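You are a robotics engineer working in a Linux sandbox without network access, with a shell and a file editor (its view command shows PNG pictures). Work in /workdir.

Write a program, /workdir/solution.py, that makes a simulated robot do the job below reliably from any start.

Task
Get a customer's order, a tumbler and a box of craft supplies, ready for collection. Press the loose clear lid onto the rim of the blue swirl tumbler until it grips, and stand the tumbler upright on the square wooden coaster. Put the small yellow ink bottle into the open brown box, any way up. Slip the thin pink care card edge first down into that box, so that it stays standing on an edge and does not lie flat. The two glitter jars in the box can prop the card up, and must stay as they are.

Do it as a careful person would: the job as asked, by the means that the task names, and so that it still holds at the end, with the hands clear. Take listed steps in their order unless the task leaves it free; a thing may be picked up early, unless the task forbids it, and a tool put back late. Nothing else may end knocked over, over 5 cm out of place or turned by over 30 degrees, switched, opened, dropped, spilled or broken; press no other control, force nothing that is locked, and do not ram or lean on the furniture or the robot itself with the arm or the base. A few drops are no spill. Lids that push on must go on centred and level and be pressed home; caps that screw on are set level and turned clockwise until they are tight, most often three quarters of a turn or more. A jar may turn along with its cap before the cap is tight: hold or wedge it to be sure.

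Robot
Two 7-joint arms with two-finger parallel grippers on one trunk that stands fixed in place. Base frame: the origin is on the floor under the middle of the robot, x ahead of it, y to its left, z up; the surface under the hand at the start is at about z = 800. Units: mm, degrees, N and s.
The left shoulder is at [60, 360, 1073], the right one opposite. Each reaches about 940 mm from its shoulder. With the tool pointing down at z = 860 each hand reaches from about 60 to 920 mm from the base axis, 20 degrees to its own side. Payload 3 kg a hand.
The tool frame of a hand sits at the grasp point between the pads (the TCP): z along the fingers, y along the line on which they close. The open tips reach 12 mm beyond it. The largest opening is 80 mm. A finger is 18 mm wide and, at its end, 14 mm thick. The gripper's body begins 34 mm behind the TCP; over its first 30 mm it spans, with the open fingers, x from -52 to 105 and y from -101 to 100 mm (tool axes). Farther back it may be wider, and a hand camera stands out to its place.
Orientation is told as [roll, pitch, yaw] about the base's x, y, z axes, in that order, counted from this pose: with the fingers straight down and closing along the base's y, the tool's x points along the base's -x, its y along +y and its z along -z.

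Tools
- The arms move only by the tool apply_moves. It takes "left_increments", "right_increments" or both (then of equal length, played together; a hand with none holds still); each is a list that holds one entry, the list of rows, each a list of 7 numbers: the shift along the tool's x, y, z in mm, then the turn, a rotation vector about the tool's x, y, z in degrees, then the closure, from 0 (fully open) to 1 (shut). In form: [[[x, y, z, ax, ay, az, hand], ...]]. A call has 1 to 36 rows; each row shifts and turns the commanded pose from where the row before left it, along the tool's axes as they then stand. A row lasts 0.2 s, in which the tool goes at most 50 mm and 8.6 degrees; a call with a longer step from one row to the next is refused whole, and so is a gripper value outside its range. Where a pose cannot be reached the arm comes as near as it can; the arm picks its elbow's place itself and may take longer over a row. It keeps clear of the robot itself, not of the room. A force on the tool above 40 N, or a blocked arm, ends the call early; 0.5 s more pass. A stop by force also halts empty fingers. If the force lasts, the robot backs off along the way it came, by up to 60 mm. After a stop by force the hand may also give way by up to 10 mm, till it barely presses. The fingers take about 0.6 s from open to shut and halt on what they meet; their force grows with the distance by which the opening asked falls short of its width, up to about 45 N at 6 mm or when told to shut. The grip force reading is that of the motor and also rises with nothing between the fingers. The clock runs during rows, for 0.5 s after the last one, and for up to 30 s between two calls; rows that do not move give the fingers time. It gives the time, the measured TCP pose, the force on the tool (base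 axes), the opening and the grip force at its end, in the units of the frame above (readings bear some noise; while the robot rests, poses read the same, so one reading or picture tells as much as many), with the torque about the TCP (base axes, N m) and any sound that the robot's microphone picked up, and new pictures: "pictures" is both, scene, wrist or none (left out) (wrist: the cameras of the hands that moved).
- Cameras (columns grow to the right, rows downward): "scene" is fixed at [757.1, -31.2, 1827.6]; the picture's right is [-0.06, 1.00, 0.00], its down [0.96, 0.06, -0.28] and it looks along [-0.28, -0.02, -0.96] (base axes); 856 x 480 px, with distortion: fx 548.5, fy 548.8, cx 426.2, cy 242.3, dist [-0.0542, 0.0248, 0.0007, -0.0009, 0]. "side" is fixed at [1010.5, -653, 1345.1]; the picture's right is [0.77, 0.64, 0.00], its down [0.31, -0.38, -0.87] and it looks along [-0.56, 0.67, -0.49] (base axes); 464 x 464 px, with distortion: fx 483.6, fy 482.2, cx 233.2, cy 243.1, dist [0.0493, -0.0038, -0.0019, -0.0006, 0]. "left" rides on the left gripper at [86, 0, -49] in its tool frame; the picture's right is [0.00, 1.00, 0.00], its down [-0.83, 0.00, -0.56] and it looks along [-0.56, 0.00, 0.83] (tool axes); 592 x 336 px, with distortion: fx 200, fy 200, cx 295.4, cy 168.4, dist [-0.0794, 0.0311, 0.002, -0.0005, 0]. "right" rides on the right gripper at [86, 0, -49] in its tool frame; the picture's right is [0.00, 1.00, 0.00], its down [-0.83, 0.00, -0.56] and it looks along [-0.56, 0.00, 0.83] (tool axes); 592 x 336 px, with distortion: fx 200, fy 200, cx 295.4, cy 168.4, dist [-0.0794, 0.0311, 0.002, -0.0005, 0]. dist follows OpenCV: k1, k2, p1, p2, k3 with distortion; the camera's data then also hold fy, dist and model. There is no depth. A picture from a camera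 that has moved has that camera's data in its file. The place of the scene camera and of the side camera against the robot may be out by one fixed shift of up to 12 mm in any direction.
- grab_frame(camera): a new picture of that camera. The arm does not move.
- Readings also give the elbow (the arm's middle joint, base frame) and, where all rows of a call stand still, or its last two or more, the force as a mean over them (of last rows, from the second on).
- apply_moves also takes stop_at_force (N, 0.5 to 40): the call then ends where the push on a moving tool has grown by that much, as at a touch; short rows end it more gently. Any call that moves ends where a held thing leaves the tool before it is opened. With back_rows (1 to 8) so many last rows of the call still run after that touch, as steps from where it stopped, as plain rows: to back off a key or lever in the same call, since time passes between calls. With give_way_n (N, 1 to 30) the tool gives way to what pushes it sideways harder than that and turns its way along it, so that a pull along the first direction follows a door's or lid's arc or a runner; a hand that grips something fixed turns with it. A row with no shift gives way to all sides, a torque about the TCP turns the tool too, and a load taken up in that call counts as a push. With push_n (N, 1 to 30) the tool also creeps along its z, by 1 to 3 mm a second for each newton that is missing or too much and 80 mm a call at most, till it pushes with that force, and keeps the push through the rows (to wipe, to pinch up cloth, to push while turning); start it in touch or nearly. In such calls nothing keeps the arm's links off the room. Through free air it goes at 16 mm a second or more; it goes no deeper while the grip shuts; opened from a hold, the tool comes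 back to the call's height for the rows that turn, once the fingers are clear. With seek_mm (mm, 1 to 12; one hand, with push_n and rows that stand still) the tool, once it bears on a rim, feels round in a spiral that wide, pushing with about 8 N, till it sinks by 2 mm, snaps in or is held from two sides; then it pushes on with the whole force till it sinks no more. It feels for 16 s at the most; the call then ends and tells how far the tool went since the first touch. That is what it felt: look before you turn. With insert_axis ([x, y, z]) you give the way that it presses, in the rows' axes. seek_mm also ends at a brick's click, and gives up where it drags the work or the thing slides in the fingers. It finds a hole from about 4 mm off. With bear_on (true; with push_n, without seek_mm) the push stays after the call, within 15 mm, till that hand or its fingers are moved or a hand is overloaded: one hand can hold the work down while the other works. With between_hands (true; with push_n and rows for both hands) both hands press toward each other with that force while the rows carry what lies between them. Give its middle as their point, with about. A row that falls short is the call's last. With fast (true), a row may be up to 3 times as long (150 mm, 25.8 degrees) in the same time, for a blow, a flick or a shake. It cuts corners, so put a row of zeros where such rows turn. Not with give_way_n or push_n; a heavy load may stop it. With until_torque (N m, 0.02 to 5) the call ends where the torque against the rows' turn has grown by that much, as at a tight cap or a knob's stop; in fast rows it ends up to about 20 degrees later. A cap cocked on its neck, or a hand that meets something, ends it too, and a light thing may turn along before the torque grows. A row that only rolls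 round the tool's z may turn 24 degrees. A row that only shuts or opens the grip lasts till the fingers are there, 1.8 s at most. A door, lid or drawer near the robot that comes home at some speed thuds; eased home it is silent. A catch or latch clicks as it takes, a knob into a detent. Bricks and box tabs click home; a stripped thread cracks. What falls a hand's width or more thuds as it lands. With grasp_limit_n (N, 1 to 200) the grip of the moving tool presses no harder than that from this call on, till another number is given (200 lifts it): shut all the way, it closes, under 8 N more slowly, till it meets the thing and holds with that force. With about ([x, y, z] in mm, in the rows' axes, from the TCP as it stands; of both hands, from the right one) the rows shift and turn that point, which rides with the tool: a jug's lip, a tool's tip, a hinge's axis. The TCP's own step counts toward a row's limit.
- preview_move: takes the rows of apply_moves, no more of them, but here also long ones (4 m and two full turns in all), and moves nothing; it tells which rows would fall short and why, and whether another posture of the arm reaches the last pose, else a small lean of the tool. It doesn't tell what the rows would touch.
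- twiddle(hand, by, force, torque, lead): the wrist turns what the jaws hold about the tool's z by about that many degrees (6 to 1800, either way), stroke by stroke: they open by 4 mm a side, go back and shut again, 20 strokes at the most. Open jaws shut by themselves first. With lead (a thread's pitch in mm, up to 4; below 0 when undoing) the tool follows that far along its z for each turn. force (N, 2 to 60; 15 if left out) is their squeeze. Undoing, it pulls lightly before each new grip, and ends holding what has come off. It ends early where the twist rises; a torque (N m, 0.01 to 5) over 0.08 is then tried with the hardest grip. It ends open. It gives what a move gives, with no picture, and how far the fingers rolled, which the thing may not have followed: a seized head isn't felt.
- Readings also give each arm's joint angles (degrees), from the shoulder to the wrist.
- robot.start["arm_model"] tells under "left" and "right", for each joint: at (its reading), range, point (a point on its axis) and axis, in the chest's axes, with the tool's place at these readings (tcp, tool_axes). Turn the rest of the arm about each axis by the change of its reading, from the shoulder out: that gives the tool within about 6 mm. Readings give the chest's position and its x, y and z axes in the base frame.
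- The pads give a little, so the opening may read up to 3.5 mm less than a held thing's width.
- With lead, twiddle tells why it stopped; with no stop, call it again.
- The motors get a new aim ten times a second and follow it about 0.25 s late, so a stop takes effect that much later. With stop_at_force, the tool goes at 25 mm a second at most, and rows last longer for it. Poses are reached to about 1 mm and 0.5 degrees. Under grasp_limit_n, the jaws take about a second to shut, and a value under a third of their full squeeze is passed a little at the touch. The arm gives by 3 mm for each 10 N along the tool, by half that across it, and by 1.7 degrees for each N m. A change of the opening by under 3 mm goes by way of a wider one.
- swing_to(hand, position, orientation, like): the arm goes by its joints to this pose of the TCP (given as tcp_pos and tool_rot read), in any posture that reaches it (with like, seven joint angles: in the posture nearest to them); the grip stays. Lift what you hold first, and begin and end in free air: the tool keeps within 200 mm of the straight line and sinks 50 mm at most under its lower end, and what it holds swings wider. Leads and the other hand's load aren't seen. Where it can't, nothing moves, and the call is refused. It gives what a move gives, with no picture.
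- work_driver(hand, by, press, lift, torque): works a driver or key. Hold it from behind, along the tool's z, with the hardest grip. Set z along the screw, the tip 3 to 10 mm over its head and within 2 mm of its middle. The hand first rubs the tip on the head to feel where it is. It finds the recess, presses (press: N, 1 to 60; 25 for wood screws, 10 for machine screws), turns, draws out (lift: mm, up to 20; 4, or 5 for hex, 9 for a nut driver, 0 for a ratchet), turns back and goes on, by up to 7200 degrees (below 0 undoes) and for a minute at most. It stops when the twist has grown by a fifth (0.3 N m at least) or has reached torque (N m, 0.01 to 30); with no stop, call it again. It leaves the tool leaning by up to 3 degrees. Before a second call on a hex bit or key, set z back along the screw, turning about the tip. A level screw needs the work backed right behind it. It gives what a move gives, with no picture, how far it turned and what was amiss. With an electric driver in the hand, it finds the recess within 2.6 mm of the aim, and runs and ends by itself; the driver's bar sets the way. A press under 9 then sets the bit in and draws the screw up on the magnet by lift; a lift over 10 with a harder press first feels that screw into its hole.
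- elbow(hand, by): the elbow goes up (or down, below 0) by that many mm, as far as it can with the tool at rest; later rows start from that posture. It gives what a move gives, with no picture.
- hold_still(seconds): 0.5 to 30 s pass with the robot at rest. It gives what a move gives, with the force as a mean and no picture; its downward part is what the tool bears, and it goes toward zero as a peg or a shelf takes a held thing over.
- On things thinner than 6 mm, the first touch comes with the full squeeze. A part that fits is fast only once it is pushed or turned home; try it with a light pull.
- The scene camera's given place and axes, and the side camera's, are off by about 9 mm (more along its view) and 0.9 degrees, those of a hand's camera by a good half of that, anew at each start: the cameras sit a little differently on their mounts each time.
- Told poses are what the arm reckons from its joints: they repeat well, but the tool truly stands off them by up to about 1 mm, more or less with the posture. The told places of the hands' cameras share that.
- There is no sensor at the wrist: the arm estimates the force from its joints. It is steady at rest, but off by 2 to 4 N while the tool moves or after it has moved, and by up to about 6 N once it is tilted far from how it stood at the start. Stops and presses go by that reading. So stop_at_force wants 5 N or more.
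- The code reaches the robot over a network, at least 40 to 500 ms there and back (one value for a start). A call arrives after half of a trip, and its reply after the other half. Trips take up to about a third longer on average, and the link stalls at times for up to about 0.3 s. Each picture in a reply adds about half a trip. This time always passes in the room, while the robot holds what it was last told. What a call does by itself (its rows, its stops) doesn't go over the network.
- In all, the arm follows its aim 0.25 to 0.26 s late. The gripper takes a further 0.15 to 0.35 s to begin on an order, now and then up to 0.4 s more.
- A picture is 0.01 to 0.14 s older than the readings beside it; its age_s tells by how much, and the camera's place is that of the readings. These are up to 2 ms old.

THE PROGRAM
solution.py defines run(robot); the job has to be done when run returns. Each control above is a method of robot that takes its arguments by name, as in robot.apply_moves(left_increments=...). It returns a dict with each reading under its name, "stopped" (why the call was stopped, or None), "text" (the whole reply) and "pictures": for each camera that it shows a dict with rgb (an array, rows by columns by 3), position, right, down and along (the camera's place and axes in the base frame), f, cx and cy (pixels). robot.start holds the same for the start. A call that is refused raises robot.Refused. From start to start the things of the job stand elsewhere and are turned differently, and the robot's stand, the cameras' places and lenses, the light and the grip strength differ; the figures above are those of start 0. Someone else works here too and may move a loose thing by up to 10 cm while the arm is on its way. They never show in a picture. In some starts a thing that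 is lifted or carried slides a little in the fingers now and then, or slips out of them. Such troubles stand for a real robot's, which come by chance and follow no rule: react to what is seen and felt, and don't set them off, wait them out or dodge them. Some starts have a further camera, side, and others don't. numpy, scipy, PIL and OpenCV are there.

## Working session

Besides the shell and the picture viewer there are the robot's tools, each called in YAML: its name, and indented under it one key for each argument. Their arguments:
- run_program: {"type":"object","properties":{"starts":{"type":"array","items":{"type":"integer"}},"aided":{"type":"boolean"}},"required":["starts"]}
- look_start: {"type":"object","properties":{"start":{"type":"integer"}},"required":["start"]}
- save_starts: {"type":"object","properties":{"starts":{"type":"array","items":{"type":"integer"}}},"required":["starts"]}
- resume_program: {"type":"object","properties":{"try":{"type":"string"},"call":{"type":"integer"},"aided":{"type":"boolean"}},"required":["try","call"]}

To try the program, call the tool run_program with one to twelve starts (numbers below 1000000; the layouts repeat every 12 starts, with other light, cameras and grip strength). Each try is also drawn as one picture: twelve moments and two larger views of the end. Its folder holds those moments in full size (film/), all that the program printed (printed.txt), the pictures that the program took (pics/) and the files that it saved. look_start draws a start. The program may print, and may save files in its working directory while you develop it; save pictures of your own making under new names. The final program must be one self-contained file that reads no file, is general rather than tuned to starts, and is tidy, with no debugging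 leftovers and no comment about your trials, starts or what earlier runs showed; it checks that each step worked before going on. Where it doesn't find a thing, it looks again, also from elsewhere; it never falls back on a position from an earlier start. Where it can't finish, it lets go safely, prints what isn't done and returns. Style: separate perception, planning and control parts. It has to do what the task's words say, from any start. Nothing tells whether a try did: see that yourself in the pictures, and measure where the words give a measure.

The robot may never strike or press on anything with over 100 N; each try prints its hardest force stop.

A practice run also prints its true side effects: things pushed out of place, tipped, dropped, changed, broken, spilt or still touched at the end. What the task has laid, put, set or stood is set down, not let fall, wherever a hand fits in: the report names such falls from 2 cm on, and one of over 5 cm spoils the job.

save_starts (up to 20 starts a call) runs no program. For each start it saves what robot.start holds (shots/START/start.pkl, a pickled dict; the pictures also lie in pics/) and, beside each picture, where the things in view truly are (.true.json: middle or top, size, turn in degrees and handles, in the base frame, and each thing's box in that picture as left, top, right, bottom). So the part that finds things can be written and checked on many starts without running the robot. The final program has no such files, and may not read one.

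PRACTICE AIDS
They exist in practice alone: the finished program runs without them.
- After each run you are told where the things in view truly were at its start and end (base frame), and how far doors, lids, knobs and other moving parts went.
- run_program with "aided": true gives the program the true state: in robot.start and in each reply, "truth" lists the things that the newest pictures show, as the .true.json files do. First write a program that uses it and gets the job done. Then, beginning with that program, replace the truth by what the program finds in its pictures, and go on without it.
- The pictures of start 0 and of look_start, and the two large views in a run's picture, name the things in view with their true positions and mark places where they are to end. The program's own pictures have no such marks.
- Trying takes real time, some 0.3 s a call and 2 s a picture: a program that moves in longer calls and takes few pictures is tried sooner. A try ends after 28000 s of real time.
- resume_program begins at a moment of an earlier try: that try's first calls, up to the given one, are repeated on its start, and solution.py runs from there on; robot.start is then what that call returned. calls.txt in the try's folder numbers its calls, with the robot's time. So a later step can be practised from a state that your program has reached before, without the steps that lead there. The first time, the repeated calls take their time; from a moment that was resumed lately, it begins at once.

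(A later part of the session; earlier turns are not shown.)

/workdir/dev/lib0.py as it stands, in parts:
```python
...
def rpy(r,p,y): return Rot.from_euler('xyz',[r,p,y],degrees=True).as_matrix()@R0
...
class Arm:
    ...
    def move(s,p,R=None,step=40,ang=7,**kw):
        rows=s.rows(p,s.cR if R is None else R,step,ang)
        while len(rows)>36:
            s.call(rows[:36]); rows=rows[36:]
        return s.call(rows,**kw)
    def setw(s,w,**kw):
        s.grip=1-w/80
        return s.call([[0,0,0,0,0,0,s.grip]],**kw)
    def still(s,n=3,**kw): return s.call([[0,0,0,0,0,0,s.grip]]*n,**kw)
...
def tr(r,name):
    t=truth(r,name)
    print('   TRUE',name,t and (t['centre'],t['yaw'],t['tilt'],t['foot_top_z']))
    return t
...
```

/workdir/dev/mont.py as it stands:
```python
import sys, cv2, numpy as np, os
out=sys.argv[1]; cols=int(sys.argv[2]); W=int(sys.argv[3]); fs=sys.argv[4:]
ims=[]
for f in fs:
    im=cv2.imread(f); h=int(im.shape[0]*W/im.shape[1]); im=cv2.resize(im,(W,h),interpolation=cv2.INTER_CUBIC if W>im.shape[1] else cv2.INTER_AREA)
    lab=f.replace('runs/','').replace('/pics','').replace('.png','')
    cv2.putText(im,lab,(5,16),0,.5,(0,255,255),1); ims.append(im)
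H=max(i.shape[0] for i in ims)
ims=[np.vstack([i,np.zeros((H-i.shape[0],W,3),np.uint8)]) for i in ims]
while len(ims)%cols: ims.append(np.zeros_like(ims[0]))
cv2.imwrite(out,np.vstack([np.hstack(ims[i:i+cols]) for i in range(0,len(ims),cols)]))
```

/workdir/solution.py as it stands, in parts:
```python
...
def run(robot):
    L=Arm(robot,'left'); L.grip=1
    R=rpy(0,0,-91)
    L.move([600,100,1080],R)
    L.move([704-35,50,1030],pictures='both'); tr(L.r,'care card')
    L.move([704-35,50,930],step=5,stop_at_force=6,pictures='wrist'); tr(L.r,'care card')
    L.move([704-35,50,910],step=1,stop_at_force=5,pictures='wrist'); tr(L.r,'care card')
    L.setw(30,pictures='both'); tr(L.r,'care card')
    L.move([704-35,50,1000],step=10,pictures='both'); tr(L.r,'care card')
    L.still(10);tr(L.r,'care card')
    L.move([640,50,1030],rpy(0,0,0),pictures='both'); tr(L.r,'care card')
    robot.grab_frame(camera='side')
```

View /workdir/dev/m.png

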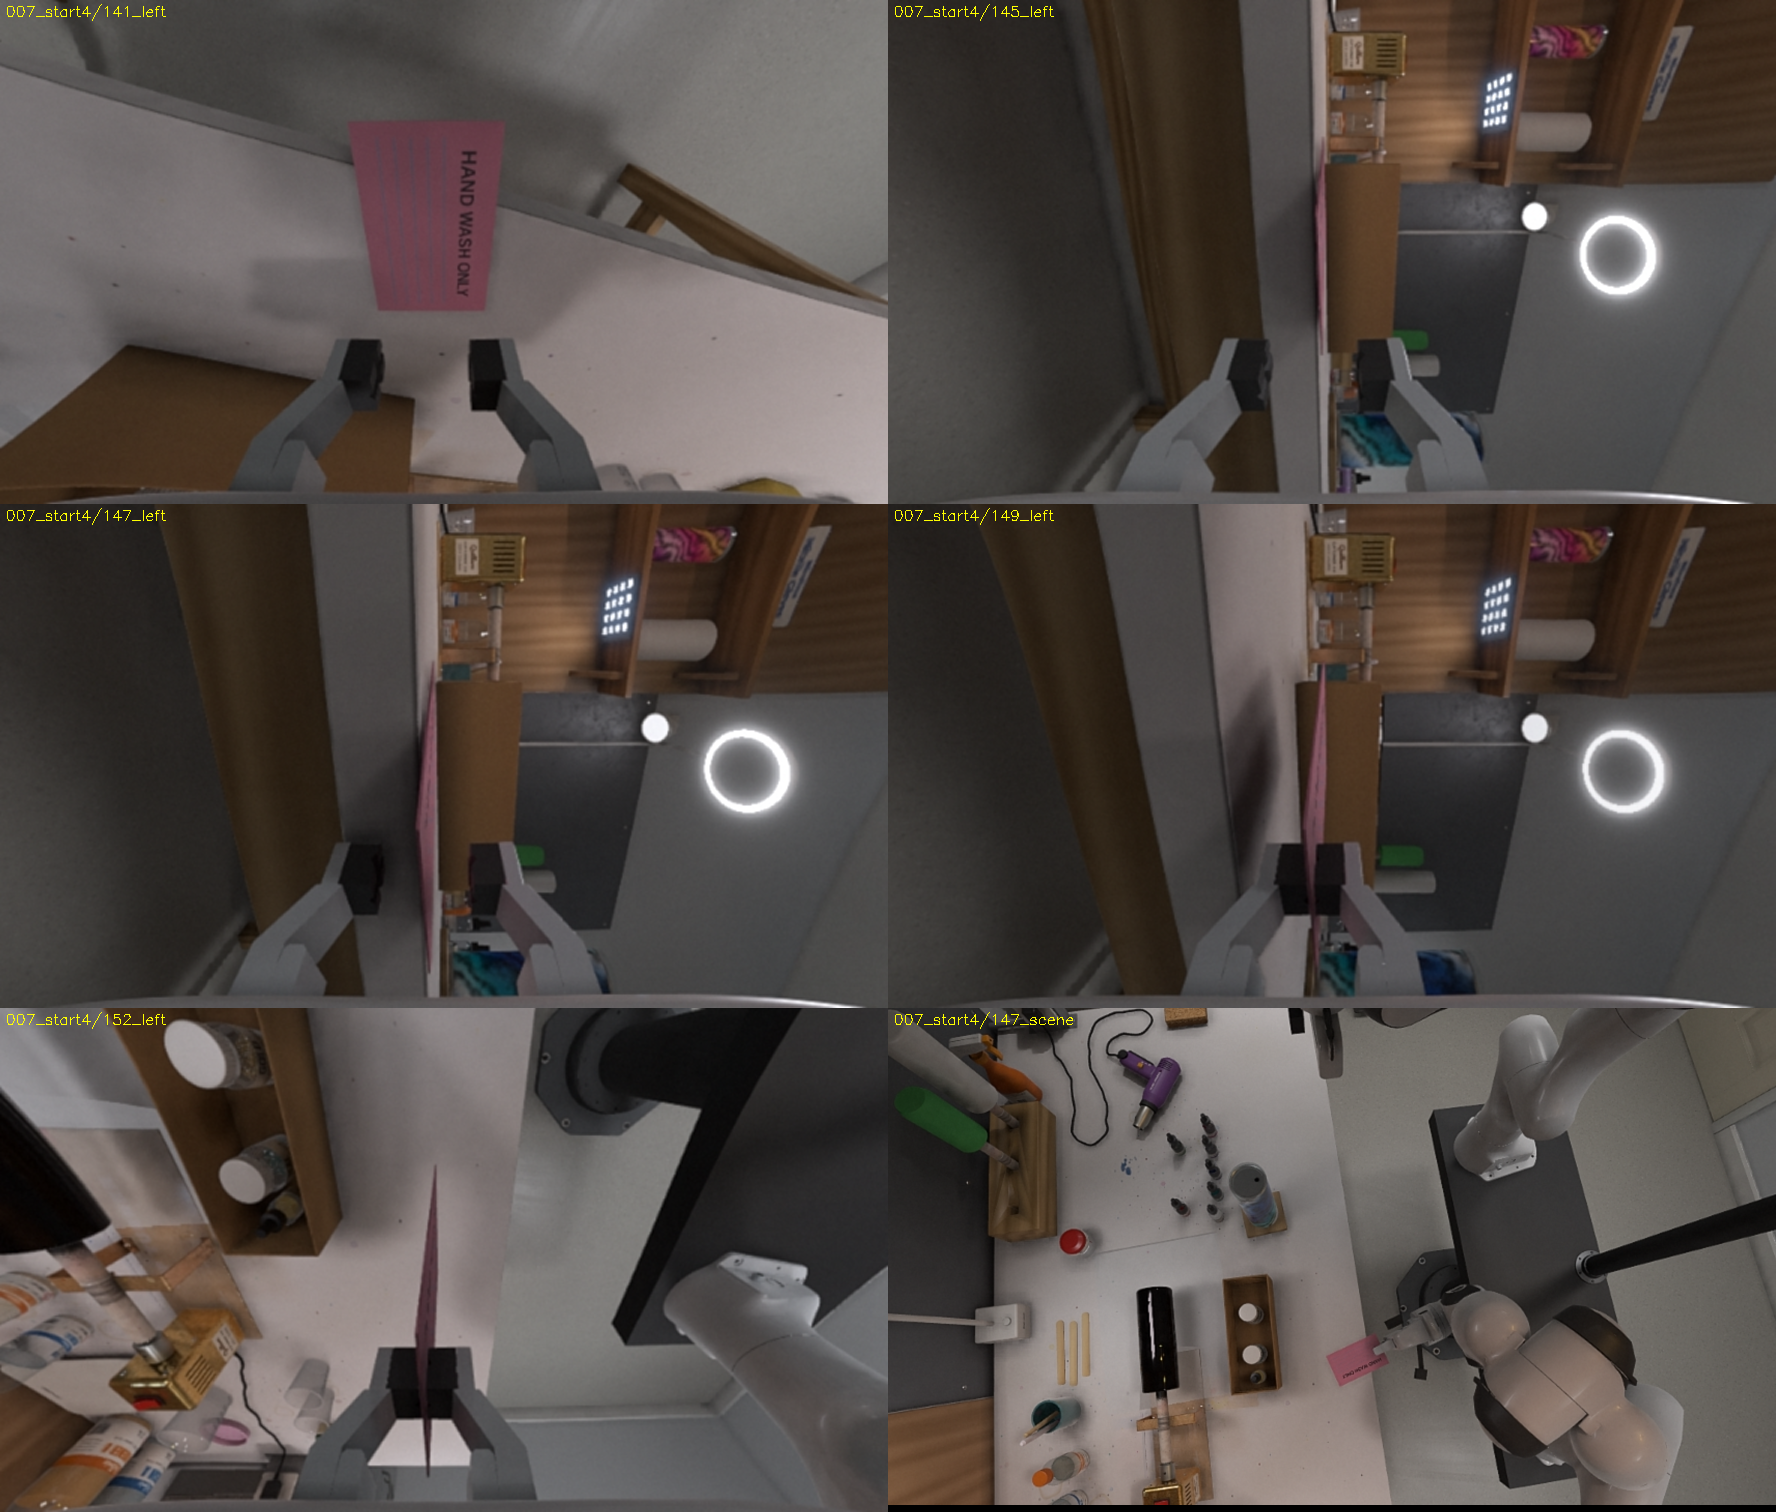

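View /workdir/dev/m2.png

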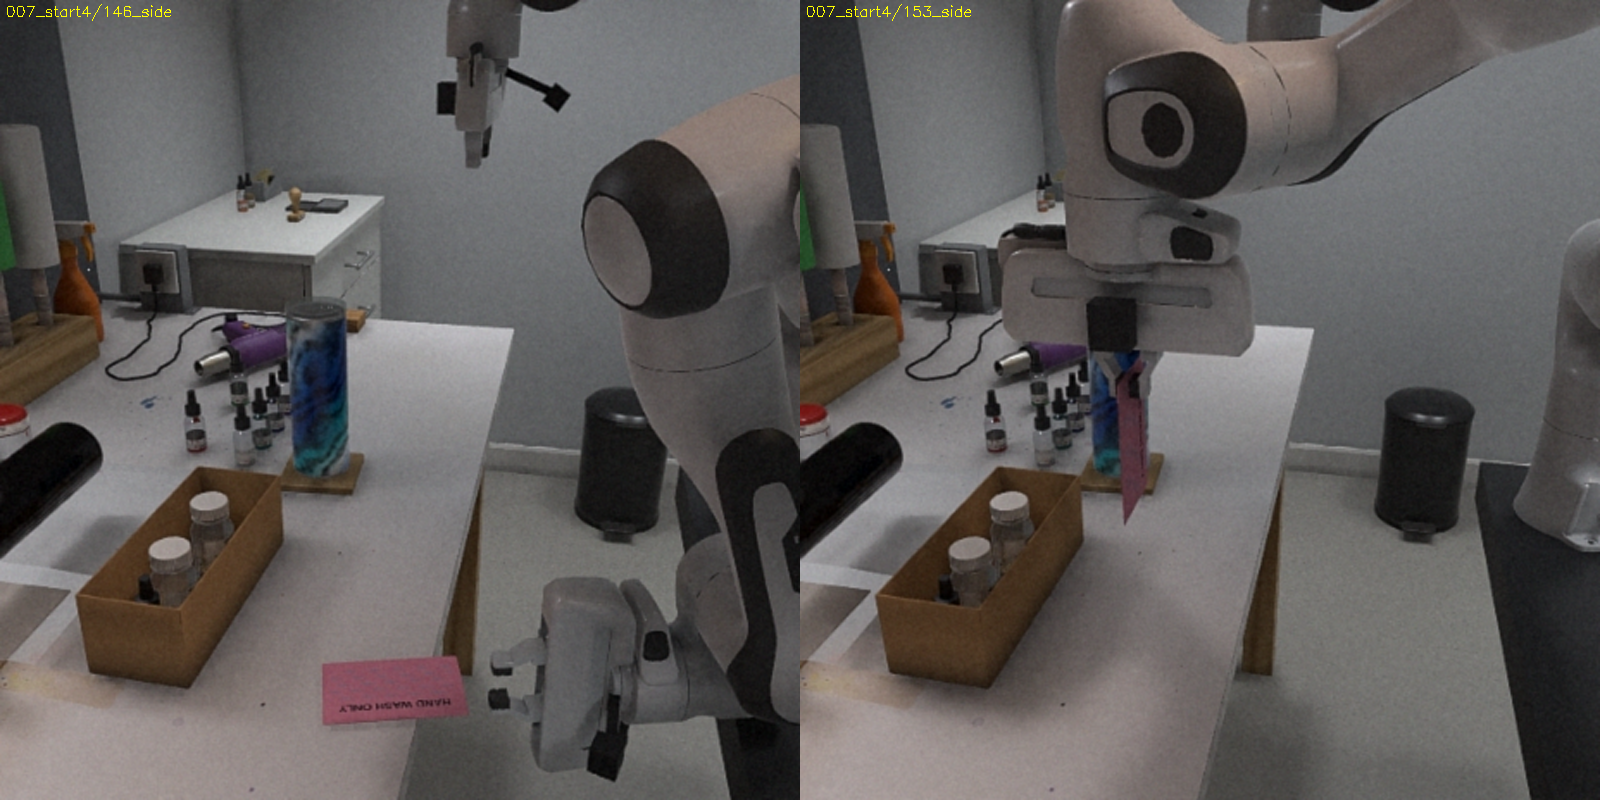

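View /workdir/dev/m3.png

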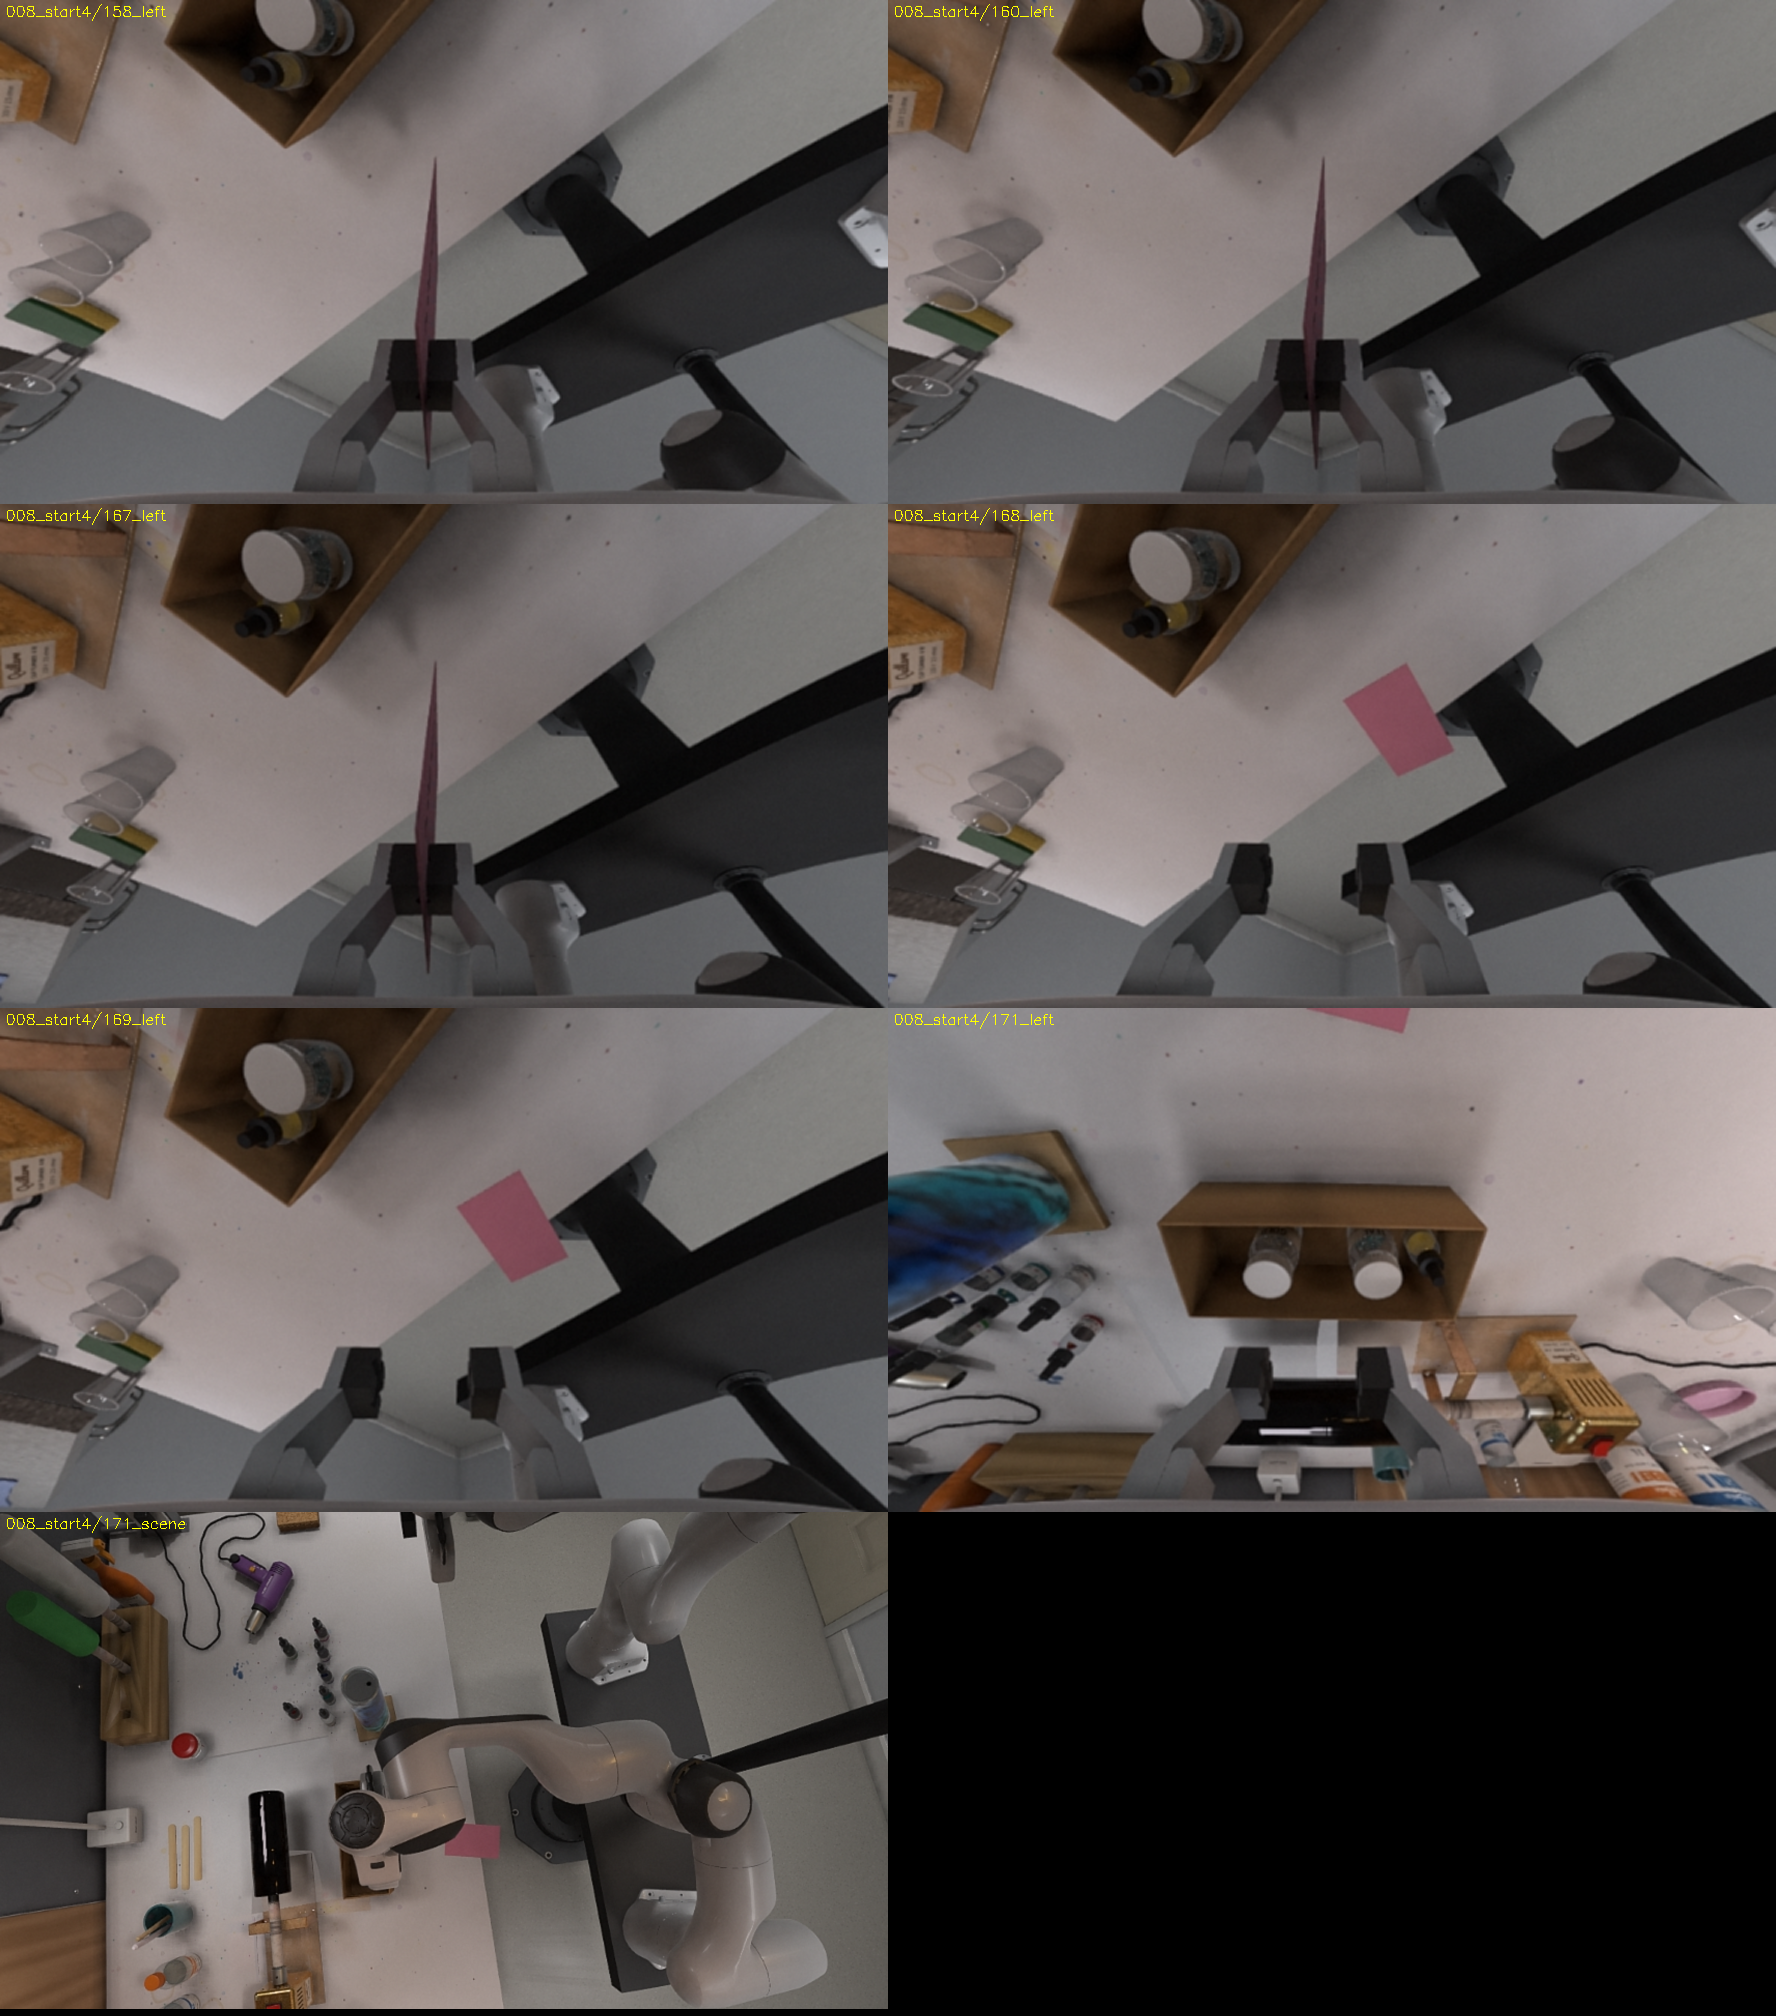

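```bash
cd /workdir; sed -i 's/    L.move(\[600,100,1080\],R)/    L.move([570,100,1080],rpy(0,0,0)); L.move([600,100,1080],R)/' solution.py; grep -n "570" solution.py
```

```text
55:    L.move([570,100,1080],rpy(0,0,0)); L.move([600,100,1080],R)
```

resume_program:
  try: "007_start4"
  call: 121
  aided: true

```text
start 4: the program ran to its end; ended at 262 s after 10 calls; force stops 0; side effects: care card broken; picture: runs/009_start4/film.png
truly, at the start (base frame, mm): blue swirl tumbler middle [539.0, -324.0, 908.0], turned -177.0 degrees; wooden coaster middle [654.0, -236.0, 806.0], turned -85.0 degrees; yellow ink bottle middle [620.0, 290.0, 843.0], turned 0.0 degrees; packing box middle [700.0, 50.0, 844.0], turned -90.0 degrees; care card middle [560.0, 140.0, 801.0], turned -66.0 degrees; gift carton top [700.0, 50.0, 804.0], turned -90.0 degrees; ink bottle cap middle [620.0, 290.0, 873.0], turned 0.0 degrees; lid middle [700.0, 95.0, 887.0], turned -90.0 degrees; lid middle [700.0, 5.0, 887.0], turned -90.0 degrees; turner switch middle [900.0, 354.0, 941.0], turned to -12.0 degrees (shut -12.0, open 12.0); glitter jar middle [700.0, 95.0, 847.0], turned -90.0 degrees; ink bottle cap middle [765.0, -246.0, 873.0], turned -86.0 degrees; ink bottle cap middle [761.0, -301.0, 873.0], turned -71.0 degrees; ink bottle cap middle [760.0, -358.0, 873.0], turned -70.0 degrees; drive socket middle [900.0, 303.0, 896.0], turned to 0.0 degrees (shut 0.0, open 360.0)
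truly, at the end (base frame, mm): blue swirl tumbler middle [654.0, -236.0, 920.0], turned -177.0 degrees; wooden coaster middle [654.0, -236.0, 806.0], turned -85.0 degrees; yellow ink bottle middle [705.0, 145.0, 847.0], turned -91.0 degrees; packing box middle [705.0, 50.0, 844.0], turned -91.0 degrees; care card middle [662.0, 49.0, 867.0], turned -1.0 degrees; lid middle [703.0, 5.0, 887.0], turned -91.0 degrees; lid middle [705.0, 95.0, 887.0], turned -91.0 degrees; ink bottle cap middle [705.0, 145.0, 877.0], turned -91.0 degrees; glitter jar middle [703.0, 5.0, 847.0], turned -91.0 degrees; glitter jar middle [705.0, 95.0, 847.0], turned -91.0 degrees; tumbler lid middle [653.0, -236.0, 1030.0], turned -90.0 degrees; turner arm middle [900.0, 145.0, 896.0], turned 90.0 degrees; black tumbler middle [900.0, 34.0, 895.0], turned 90.0 degrees; ink bottle cap middle [765.0, -246.0, 873.0], turned -86.0 degrees; parchment sheet middle [918.0, -12.0, 801.0], its own corners [[758.0, 174.0, 800.0], [773.0, -211.0, 805.0], [1078.0, -198.0, 805.0], [1062.0, 186.0, 800.0]], 100% lying open; white ink bottle middle [765.0, -246.0, 843.0], turned -86.0 degrees
truly, parts that move: turner switch turns from -12 (shut) to 12 (open) degrees: -12 at the start, -12 to -12 on the way, -12 at the end; drive socket turns from 0 (shut) to 360 (open) degrees: 0 at the start, 0 to 0 on the way, 0 at the end
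left t 237.5 [ 570.6   99.7 1079.9] err [ 0.6 -0.3 -0.1] [0.1, -0.2, 0.1] F [ 1.1 -1.1  1.8] w 1.8 23.4 q [ 12   4  16 112  -1  64  28]
left t 241.0 [ 600.3  100.  1080.1] err [ 0.3 -0.   0.1] [0.3, -0.1, -90.8] F [-0.8 -1.2  0.5] w 1.8 23.3 q [  8   9  19 106  -3  65 -63]
left t 242.3 [ 669.7   50.4 1029.5] err [ 0.7  0.4 -0.5] [0.2, -0.1, -90.7] F [-0.2 -1.   2.5] w 1.8 23.1 q [ 12  27  18  89  -9  66 -58]
   TRUE care card ([671.0, 50.0, 978.0], -34.0, 89, [914.0, 1042.0])
left t 247.4 [669.9  50.2 929.7] err [ 0.9  0.2 -0.3] [0.2, -0.1, -91.0] F [ 0.2 -1.5  3.2] w 1.8 22.8 q [ 13  33  17  94 -11  54 -57]
   TRUE care card ([671.0, 50.0, 878.0], -35.0, 89, [814.0, 942.0])
left t 251.2 [670.1  49.9 919.7] err [0. 0. 0.] [0.2, -0.1, -91.0] F [ 1.1 -1.7  3.8] w 1.8 22.9 q [ 13  34  17  94 -12  53 -57]
     > stopped in row 15 (left hand): the force on the tool changed by as much as was asked; the commanded pose now lies on the row's line, as far along as the tool got
   TRUE care card ([671.0, 50.0, 868.0], -35.0, 89, [804.0, 932.0])
left t 252.5 [670.1  49.9 919.6] err [ 0.   0.  -0.1] [0.2, 0.0, -91.0] F [ 1.2 -1.5  3. ] w 29.9 0.0 q [ 13  34  17  94 -12  53 -57]
   TRUE care card ([663.0, 49.0, 867.0], -1.0, 82, [804.0, 930.0])
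left t 255.2 [668.6  50.1 999.3] err [-0.4  0.1 -0.7] [0.2, -0.1, -91.0] F [ 2.3 -0.8  1.6] w 29.9 0.0 q [ 12  28  18  91 -10  62 -58]
   TRUE care card ([662.0, 49.0, 867.0], -1.0, 82, [804.0, 930.0])
left t 258.1 [668.6  50.  999.2] err [-0.4 -0.  -0.8] [0.2, 0.0, -91.0] F [ 1.9 -1.   1.9] w 29.9 0.0 q [ 12  28  18  91 -10  62 -58]
   TRUE care card ([662.0, 49.0, 867.0], -1.0, 82, [804.0, 930.0])
left t 261.6 [ 639.    50.3 1029.7] err [-1.   0.3 -0.3] [0.1, 0.0, 0.3] F [1.4 0.1 0. ] w 29.9 0.0 q [23 21  6 96 -3 63 30]
   TRUE care card ([662.0, 49.0, 867.0], -1.0, 82, [804.0, 930.0])
```

```bash
cd /workdir; R=$(ls -d runs/*| tail -1); echo $R; cat $R/printed.txt | cut -c1-140 | head -80; ls $R/pics/*.png | xargs -n1 basename | xargs;  python3 dev/mont.py dev/m3.png 3 592 $R/pics/*left.png $(ls $R/pics/*side.png | tail -1)
```

```text
runs/009_start4
left t 237.5 [ 570.6   99.7 1079.9] err [ 0.6 -0.3 -0.1] [0.1, -0.2, 0.1] F [ 1.1 -1.1  1.8] w 1.8 23.4 q [ 12   4  16 112  -1  64  28]
left t 241.0 [ 600.3  100.  1080.1] err [ 0.3 -0.   0.1] [0.3, -0.1, -90.8] F [-0.8 -1.2  0.5] w 1.8 23.3 q [  8   9  19 106  -3  65 -63]
left t 242.3 [ 669.7   50.4 1029.5] err [ 0.7  0.4 -0.5] [0.2, -0.1, -90.7] F [-0.2 -1.   2.5] w 1.8 23.1 q [ 12  27  18  89  -9  66 -58]
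   TRUE care card ([671.0, 50.0, 978.0], -34.0, 89, [914.0, 1042.0])
left t 247.4 [669.9  50.2 929.7] err [ 0.9  0.2 -0.3] [0.2, -0.1, -91.0] F [ 0.2 -1.5  3.2] w 1.8 22.8 q [ 13  33  17  94 -11  54 -57]
   TRUE care card ([671.0, 50.0, 878.0], -35.0, 89, [814.0, 942.0])
left t 251.2 [670.1  49.9 919.7] err [0. 0. 0.] [0.2, -0.1, -91.0] F [ 1.1 -1.7  3.8] w 1.8 22.9 q [ 13  34  17  94 -12  53 -57]
     > stopped in row 15 (left hand): the force on the tool changed by as much as was asked; the commanded pose now lies on the row's line, 
   TRUE care card ([671.0, 50.0, 868.0], -35.0, 89, [804.0, 932.0])
left t 252.5 [670.1  49.9 919.6] err [ 0.   0.  -0.1] [0.2, 0.0, -91.0] F [ 1.2 -1.5  3. ] w 29.9 0.0 q [ 13  34  17  94 -12  53 -57]
   TRUE care card ([663.0, 49.0, 867.0], -1.0, 82, [804.0, 930.0])
left t 255.2 [668.6  50.1 999.3] err [-0.4  0.1 -0.7] [0.2, -0.1, -91.0] F [ 2.3 -0.8  1.6] w 29.9 0.0 q [ 12  28  18  91 -10  62 -58]
   TRUE care card ([662.0, 49.0, 867.0], -1.0, 82, [804.0, 930.0])
left t 258.1 [668.6  50.  999.2] err [-0.4 -0.  -0.8] [0.2, 0.0, -91.0] F [ 1.9 -1.   1.9] w 29.9 0.0 q [ 12  28  18  91 -10  62 -58]
   TRUE care card ([662.0, 49.0, 867.0], -1.0, 82, [804.0, 930.0])
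left t 261.6 [ 639.    50.3 1029.7] err [-1.   0.3 -0.3] [0.1, 0.0, 0.3] F [1.4 0.1 0. ] w 29.9 0.0 q [23 21  6 96 -3 63 30]
   TRUE care card ([662.0, 49.0, 867.0], -1.0, 82, [804.0, 930.0])
157_side.png 160_left.png 160_scene.png 161_left.png 162_left.png 163_left.png 163_scene.png 164_left.png 164_scene.png 166_left.png 166_scene.png 167_side.png
```

View /workdir/dev/m3.png

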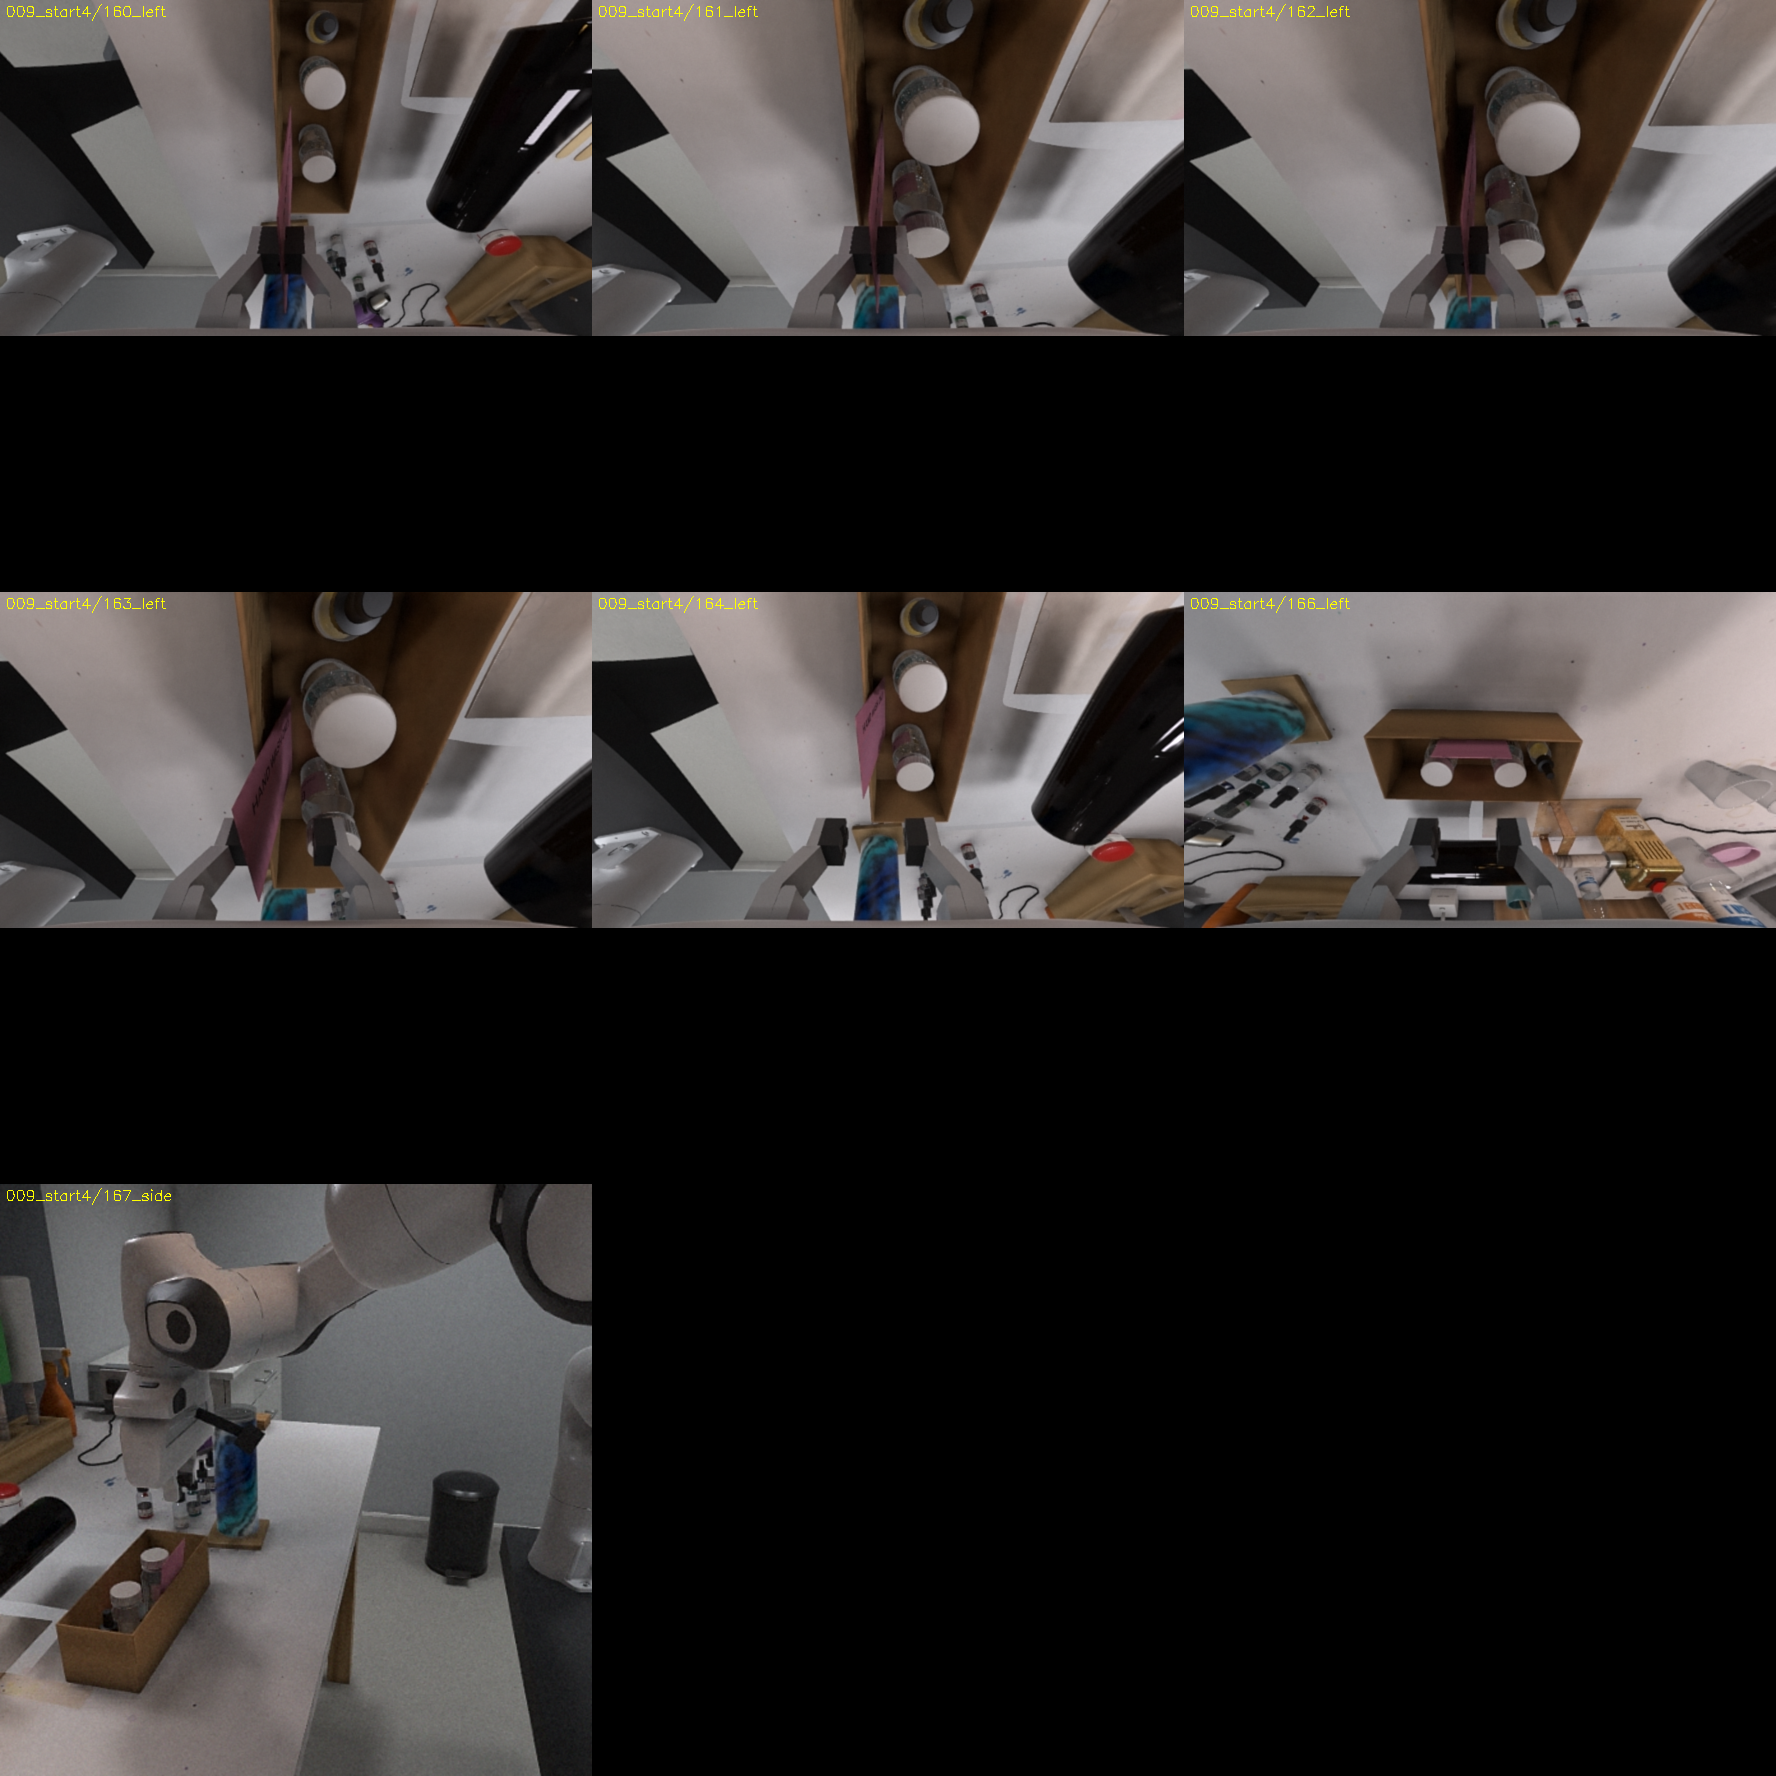

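```bash
cd /workdir; cat dev/lib0.py > solution.py; cat >> solution.py <<'E'
def run(robot):
    L=Arm(robot,'left'); L.grip=1
    R=rpy(0,0,-91)
    L.move([570,100,1080],rpy(0,0,0)); L.move([600,100,1080],R)
    R=Rot.from_euler('y',6,degrees=True).as_matrix()@R
    foot=np.array([704-39,50,804+8.]); z=R[:,2]; print(z)
    L.move(foot-z*(115+100),R,pictures='wrist'); tr(L.r,'care card')
    L.move(foot-z*115,step=5,stop_at_force=6,pictures='wrist'); tr(L.r,'care card')
    L.setw(40,pictures='wrist'); tr(L.r,'care card')
    L.move(foot-z*200,step=10,pictures='wrist'); tr(L.r,'care card')
    L.still(20);tr(L.r,'care card')
    L.move([640,50,1030],rpy(0,0,0),pictures='both'); tr(L.r,'care card')
    robot.grab_frame(camera='side')
E
```

```text
(no output)
```

resume_program:
  try: "007_start4"
  call: 121
  aided: true

```text
start 4: the program ran to its end; ended at 262 s after 9 calls; force stops 0; side effects: none; picture: runs/010_start4/film.png
truly, at the start (base frame, mm): blue swirl tumbler middle [539.0, -324.0, 908.0], turned -177.0 degrees; wooden coaster middle [654.0, -236.0, 806.0], turned -85.0 degrees; yellow ink bottle middle [620.0, 290.0, 843.0], turned 0.0 degrees; packing box middle [700.0, 50.0, 844.0], turned -90.0 degrees; care card middle [560.0, 140.0, 801.0], turned -66.0 degrees; gift carton top [700.0, 50.0, 804.0], turned -90.0 degrees; ink bottle cap middle [620.0, 290.0, 873.0], turned 0.0 degrees; lid middle [700.0, 95.0, 887.0], turned -90.0 degrees; lid middle [700.0, 5.0, 887.0], turned -90.0 degrees; turner switch middle [900.0, 354.0, 941.0], turned to -12.0 degrees (shut -12.0, open 12.0); glitter jar middle [700.0, 95.0, 847.0], turned -90.0 degrees; ink bottle cap middle [765.0, -246.0, 873.0], turned -86.0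 degrees; ink bottle cap middle [761.0, -301.0, 873.0], turned -71.0 degrees; ink bottle cap middle [760.0, -358.0, 873.0], turned -70.0 degrees; drive socket middle [900.0, 303.0, 896.0], turned to 0.0 degrees (shut 0.0, open 360.0)
truly, at the end (base frame, mm): blue swirl tumbler middle [654.0, -236.0, 920.0], turned -177.0 degrees; wooden coaster middle [654.0, -236.0, 806.0], turned -85.0 degrees; yellow ink bottle middle [705.0, 145.0, 847.0], turned -91.0 degrees; packing box middle [705.0, 50.0, 844.0], turned -91.0 degrees; care card middle [680.0, 50.0, 866.0], turned 179.0 degrees; lid middle [703.0, 5.0, 887.0], turned -91.0 degrees; lid middle [705.0, 95.0, 887.0], turned -91.0 degrees; ink bottle cap middle [705.0, 145.0, 877.0], turned -91.0 degrees; glitter jar middle [703.0, 5.0, 847.0], turned -91.0 degrees; glitter jar middle [705.0, 95.0, 847.0], turned -91.0 degrees; tumbler lid middle [653.0, -236.0, 1030.0], turned -90.0 degrees; turner arm middle [900.0, 145.0, 896.0], turned 90.0 degrees; black tumbler middle [900.0, 34.0, 895.0], turned 90.0 degrees; ink bottle cap middle [765.0, -246.0, 873.0], turned -86.0 degrees; parchment sheet middle [918.0, -12.0, 801.0], its own corners [[758.0, 174.0, 800.0], [773.0, -211.0, 805.0], [1078.0, -198.0, 805.0], [1062.0, 186.0, 800.0]], 100% lying open; white ink bottle middle [765.0, -246.0, 843.0], turned -86.0 degrees
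truly, parts that move: turner switch turns from -12 (shut) to 12 (open) degrees: -12 at the start, -12 to -12 on the way, -12 at the end; drive socket turns from 0 (shut) to 360 (open) degrees: 0 at the start, 0 to 0 on the way, 0 at the end
left t 237.6 [ 570.3  100.5 1079.8] err [ 0.3  0.5 -0.2] [0.1, -0.2, 0.3] F [ 1.2 -0.9  1.8] w 1.8 23.4 q [ 12   4  16 112  -1  64  28]
left t 241.1 [ 599.5  100.2 1080.1] err [-0.5  0.2  0.1] [0.2, -0.1, -90.9] F [-1.  -1.1  0.4] w 1.8 23.3 q [  8   9  19 107  -3  65 -63]
[-0.1  0.  -1. ]
left t 243.2 [ 687.4   50.8 1026.8] err [-0.1  0.8  1. ] [-5.8, -0.1, -90.7] F [-0.2 -1.7  1.6] w 1.8 23.0 q [ 12  34  18  77  -8  76 -61]
   TRUE care card ([683.0, 51.0, 975.0], -174.0, 95, [912.0, 1039.0])
left t 248.9 [677.4  50.3 926.2] err [ 0.4  0.3 -0.2] [-5.8, 0.0, -90.8] F [ 0.  -1.   3.4] w 1.8 22.8 q [ 12  38  17  86  -9  63 -60]
   TRUE care card ([673.0, 50.0, 875.0], -174.0, 95, [811.0, 939.0])
left t 250.3 [677.5  50.4 926.1] err [ 0.5  0.4 -0.3] [-5.8, -0.1, -90.7] F [ 0.1 -1.2  3.5] w 39.8 0.0 q [ 12  38  17  86  -9  63 -60]
   TRUE care card ([680.0, 50.0, 866.0], 179.0, 101, [804.0, 929.0])
left t 252.9 [ 686.1   49.8 1010.3] err [ 0.2 -0.2 -0.6] [-5.8, -0.1, -90.7] F [ 0.  -0.8 -1.1] w 39.8 0.1 q [ 12  35  18  78  -8  74 -60]
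   TRUE care card ([680.0, 50.0, 866.0], 179.0, 101, [804.0, 929.0])
left t 257.7 [ 686.1   49.9 1010.1] err [ 0.2 -0.1 -0.8] [-5.8, -0.1, -90.7] F [ 0.  -1.2 -1.1] w 39.8 0.0 q [ 12  35  18  78  -8  74 -60]
   TRUE care card ([680.0, 50.0, 866.0], 179.0, 101, [804.0, 929.0])
left t 261.3 [ 640.5   50.5 1028.9] err [ 0.5  0.5 -1.1] [-0.1, -0.1, 0.0] F [ 2.7 -1.7 -1.4] w 39.8 0.1 q [23 21  6 96 -2 63 30]
   TRUE care card ([680.0, 50.0, 866.0], 179.0, 101, [804.0, 929.0])
```

```bash
cd /workdir; cat dev/lib0.py > solution.py; cat >> solution.py <<'E'
def run(robot):
    A=Arm(robot,'right'); A.grip=1; D=rpy(0,0,0)
    for dx,dy in ((1,0),(2,0),(3,0),(4,0),(0,2),(0,3),(0,4),(-3,0),(6,0)):
        print('==',dx,dy)
        p=np.array([539+dx,-324+dy,1043.])
        A.move(p,D); A.move(p+(p-A.p)*.7,D)
        A.move(A.cp*[1,1,0]+[0,0,1026],D,step=1,stop_at_force=5); tr(A.r,'tumbler lid'); tr(A.r,'blue swirl tumbler')
        A.move(A.cp*[1,1,0]+[0,0,1043],D,step=4); tr(A.r,'tumbler lid')
E
```

```text
(no output)
```

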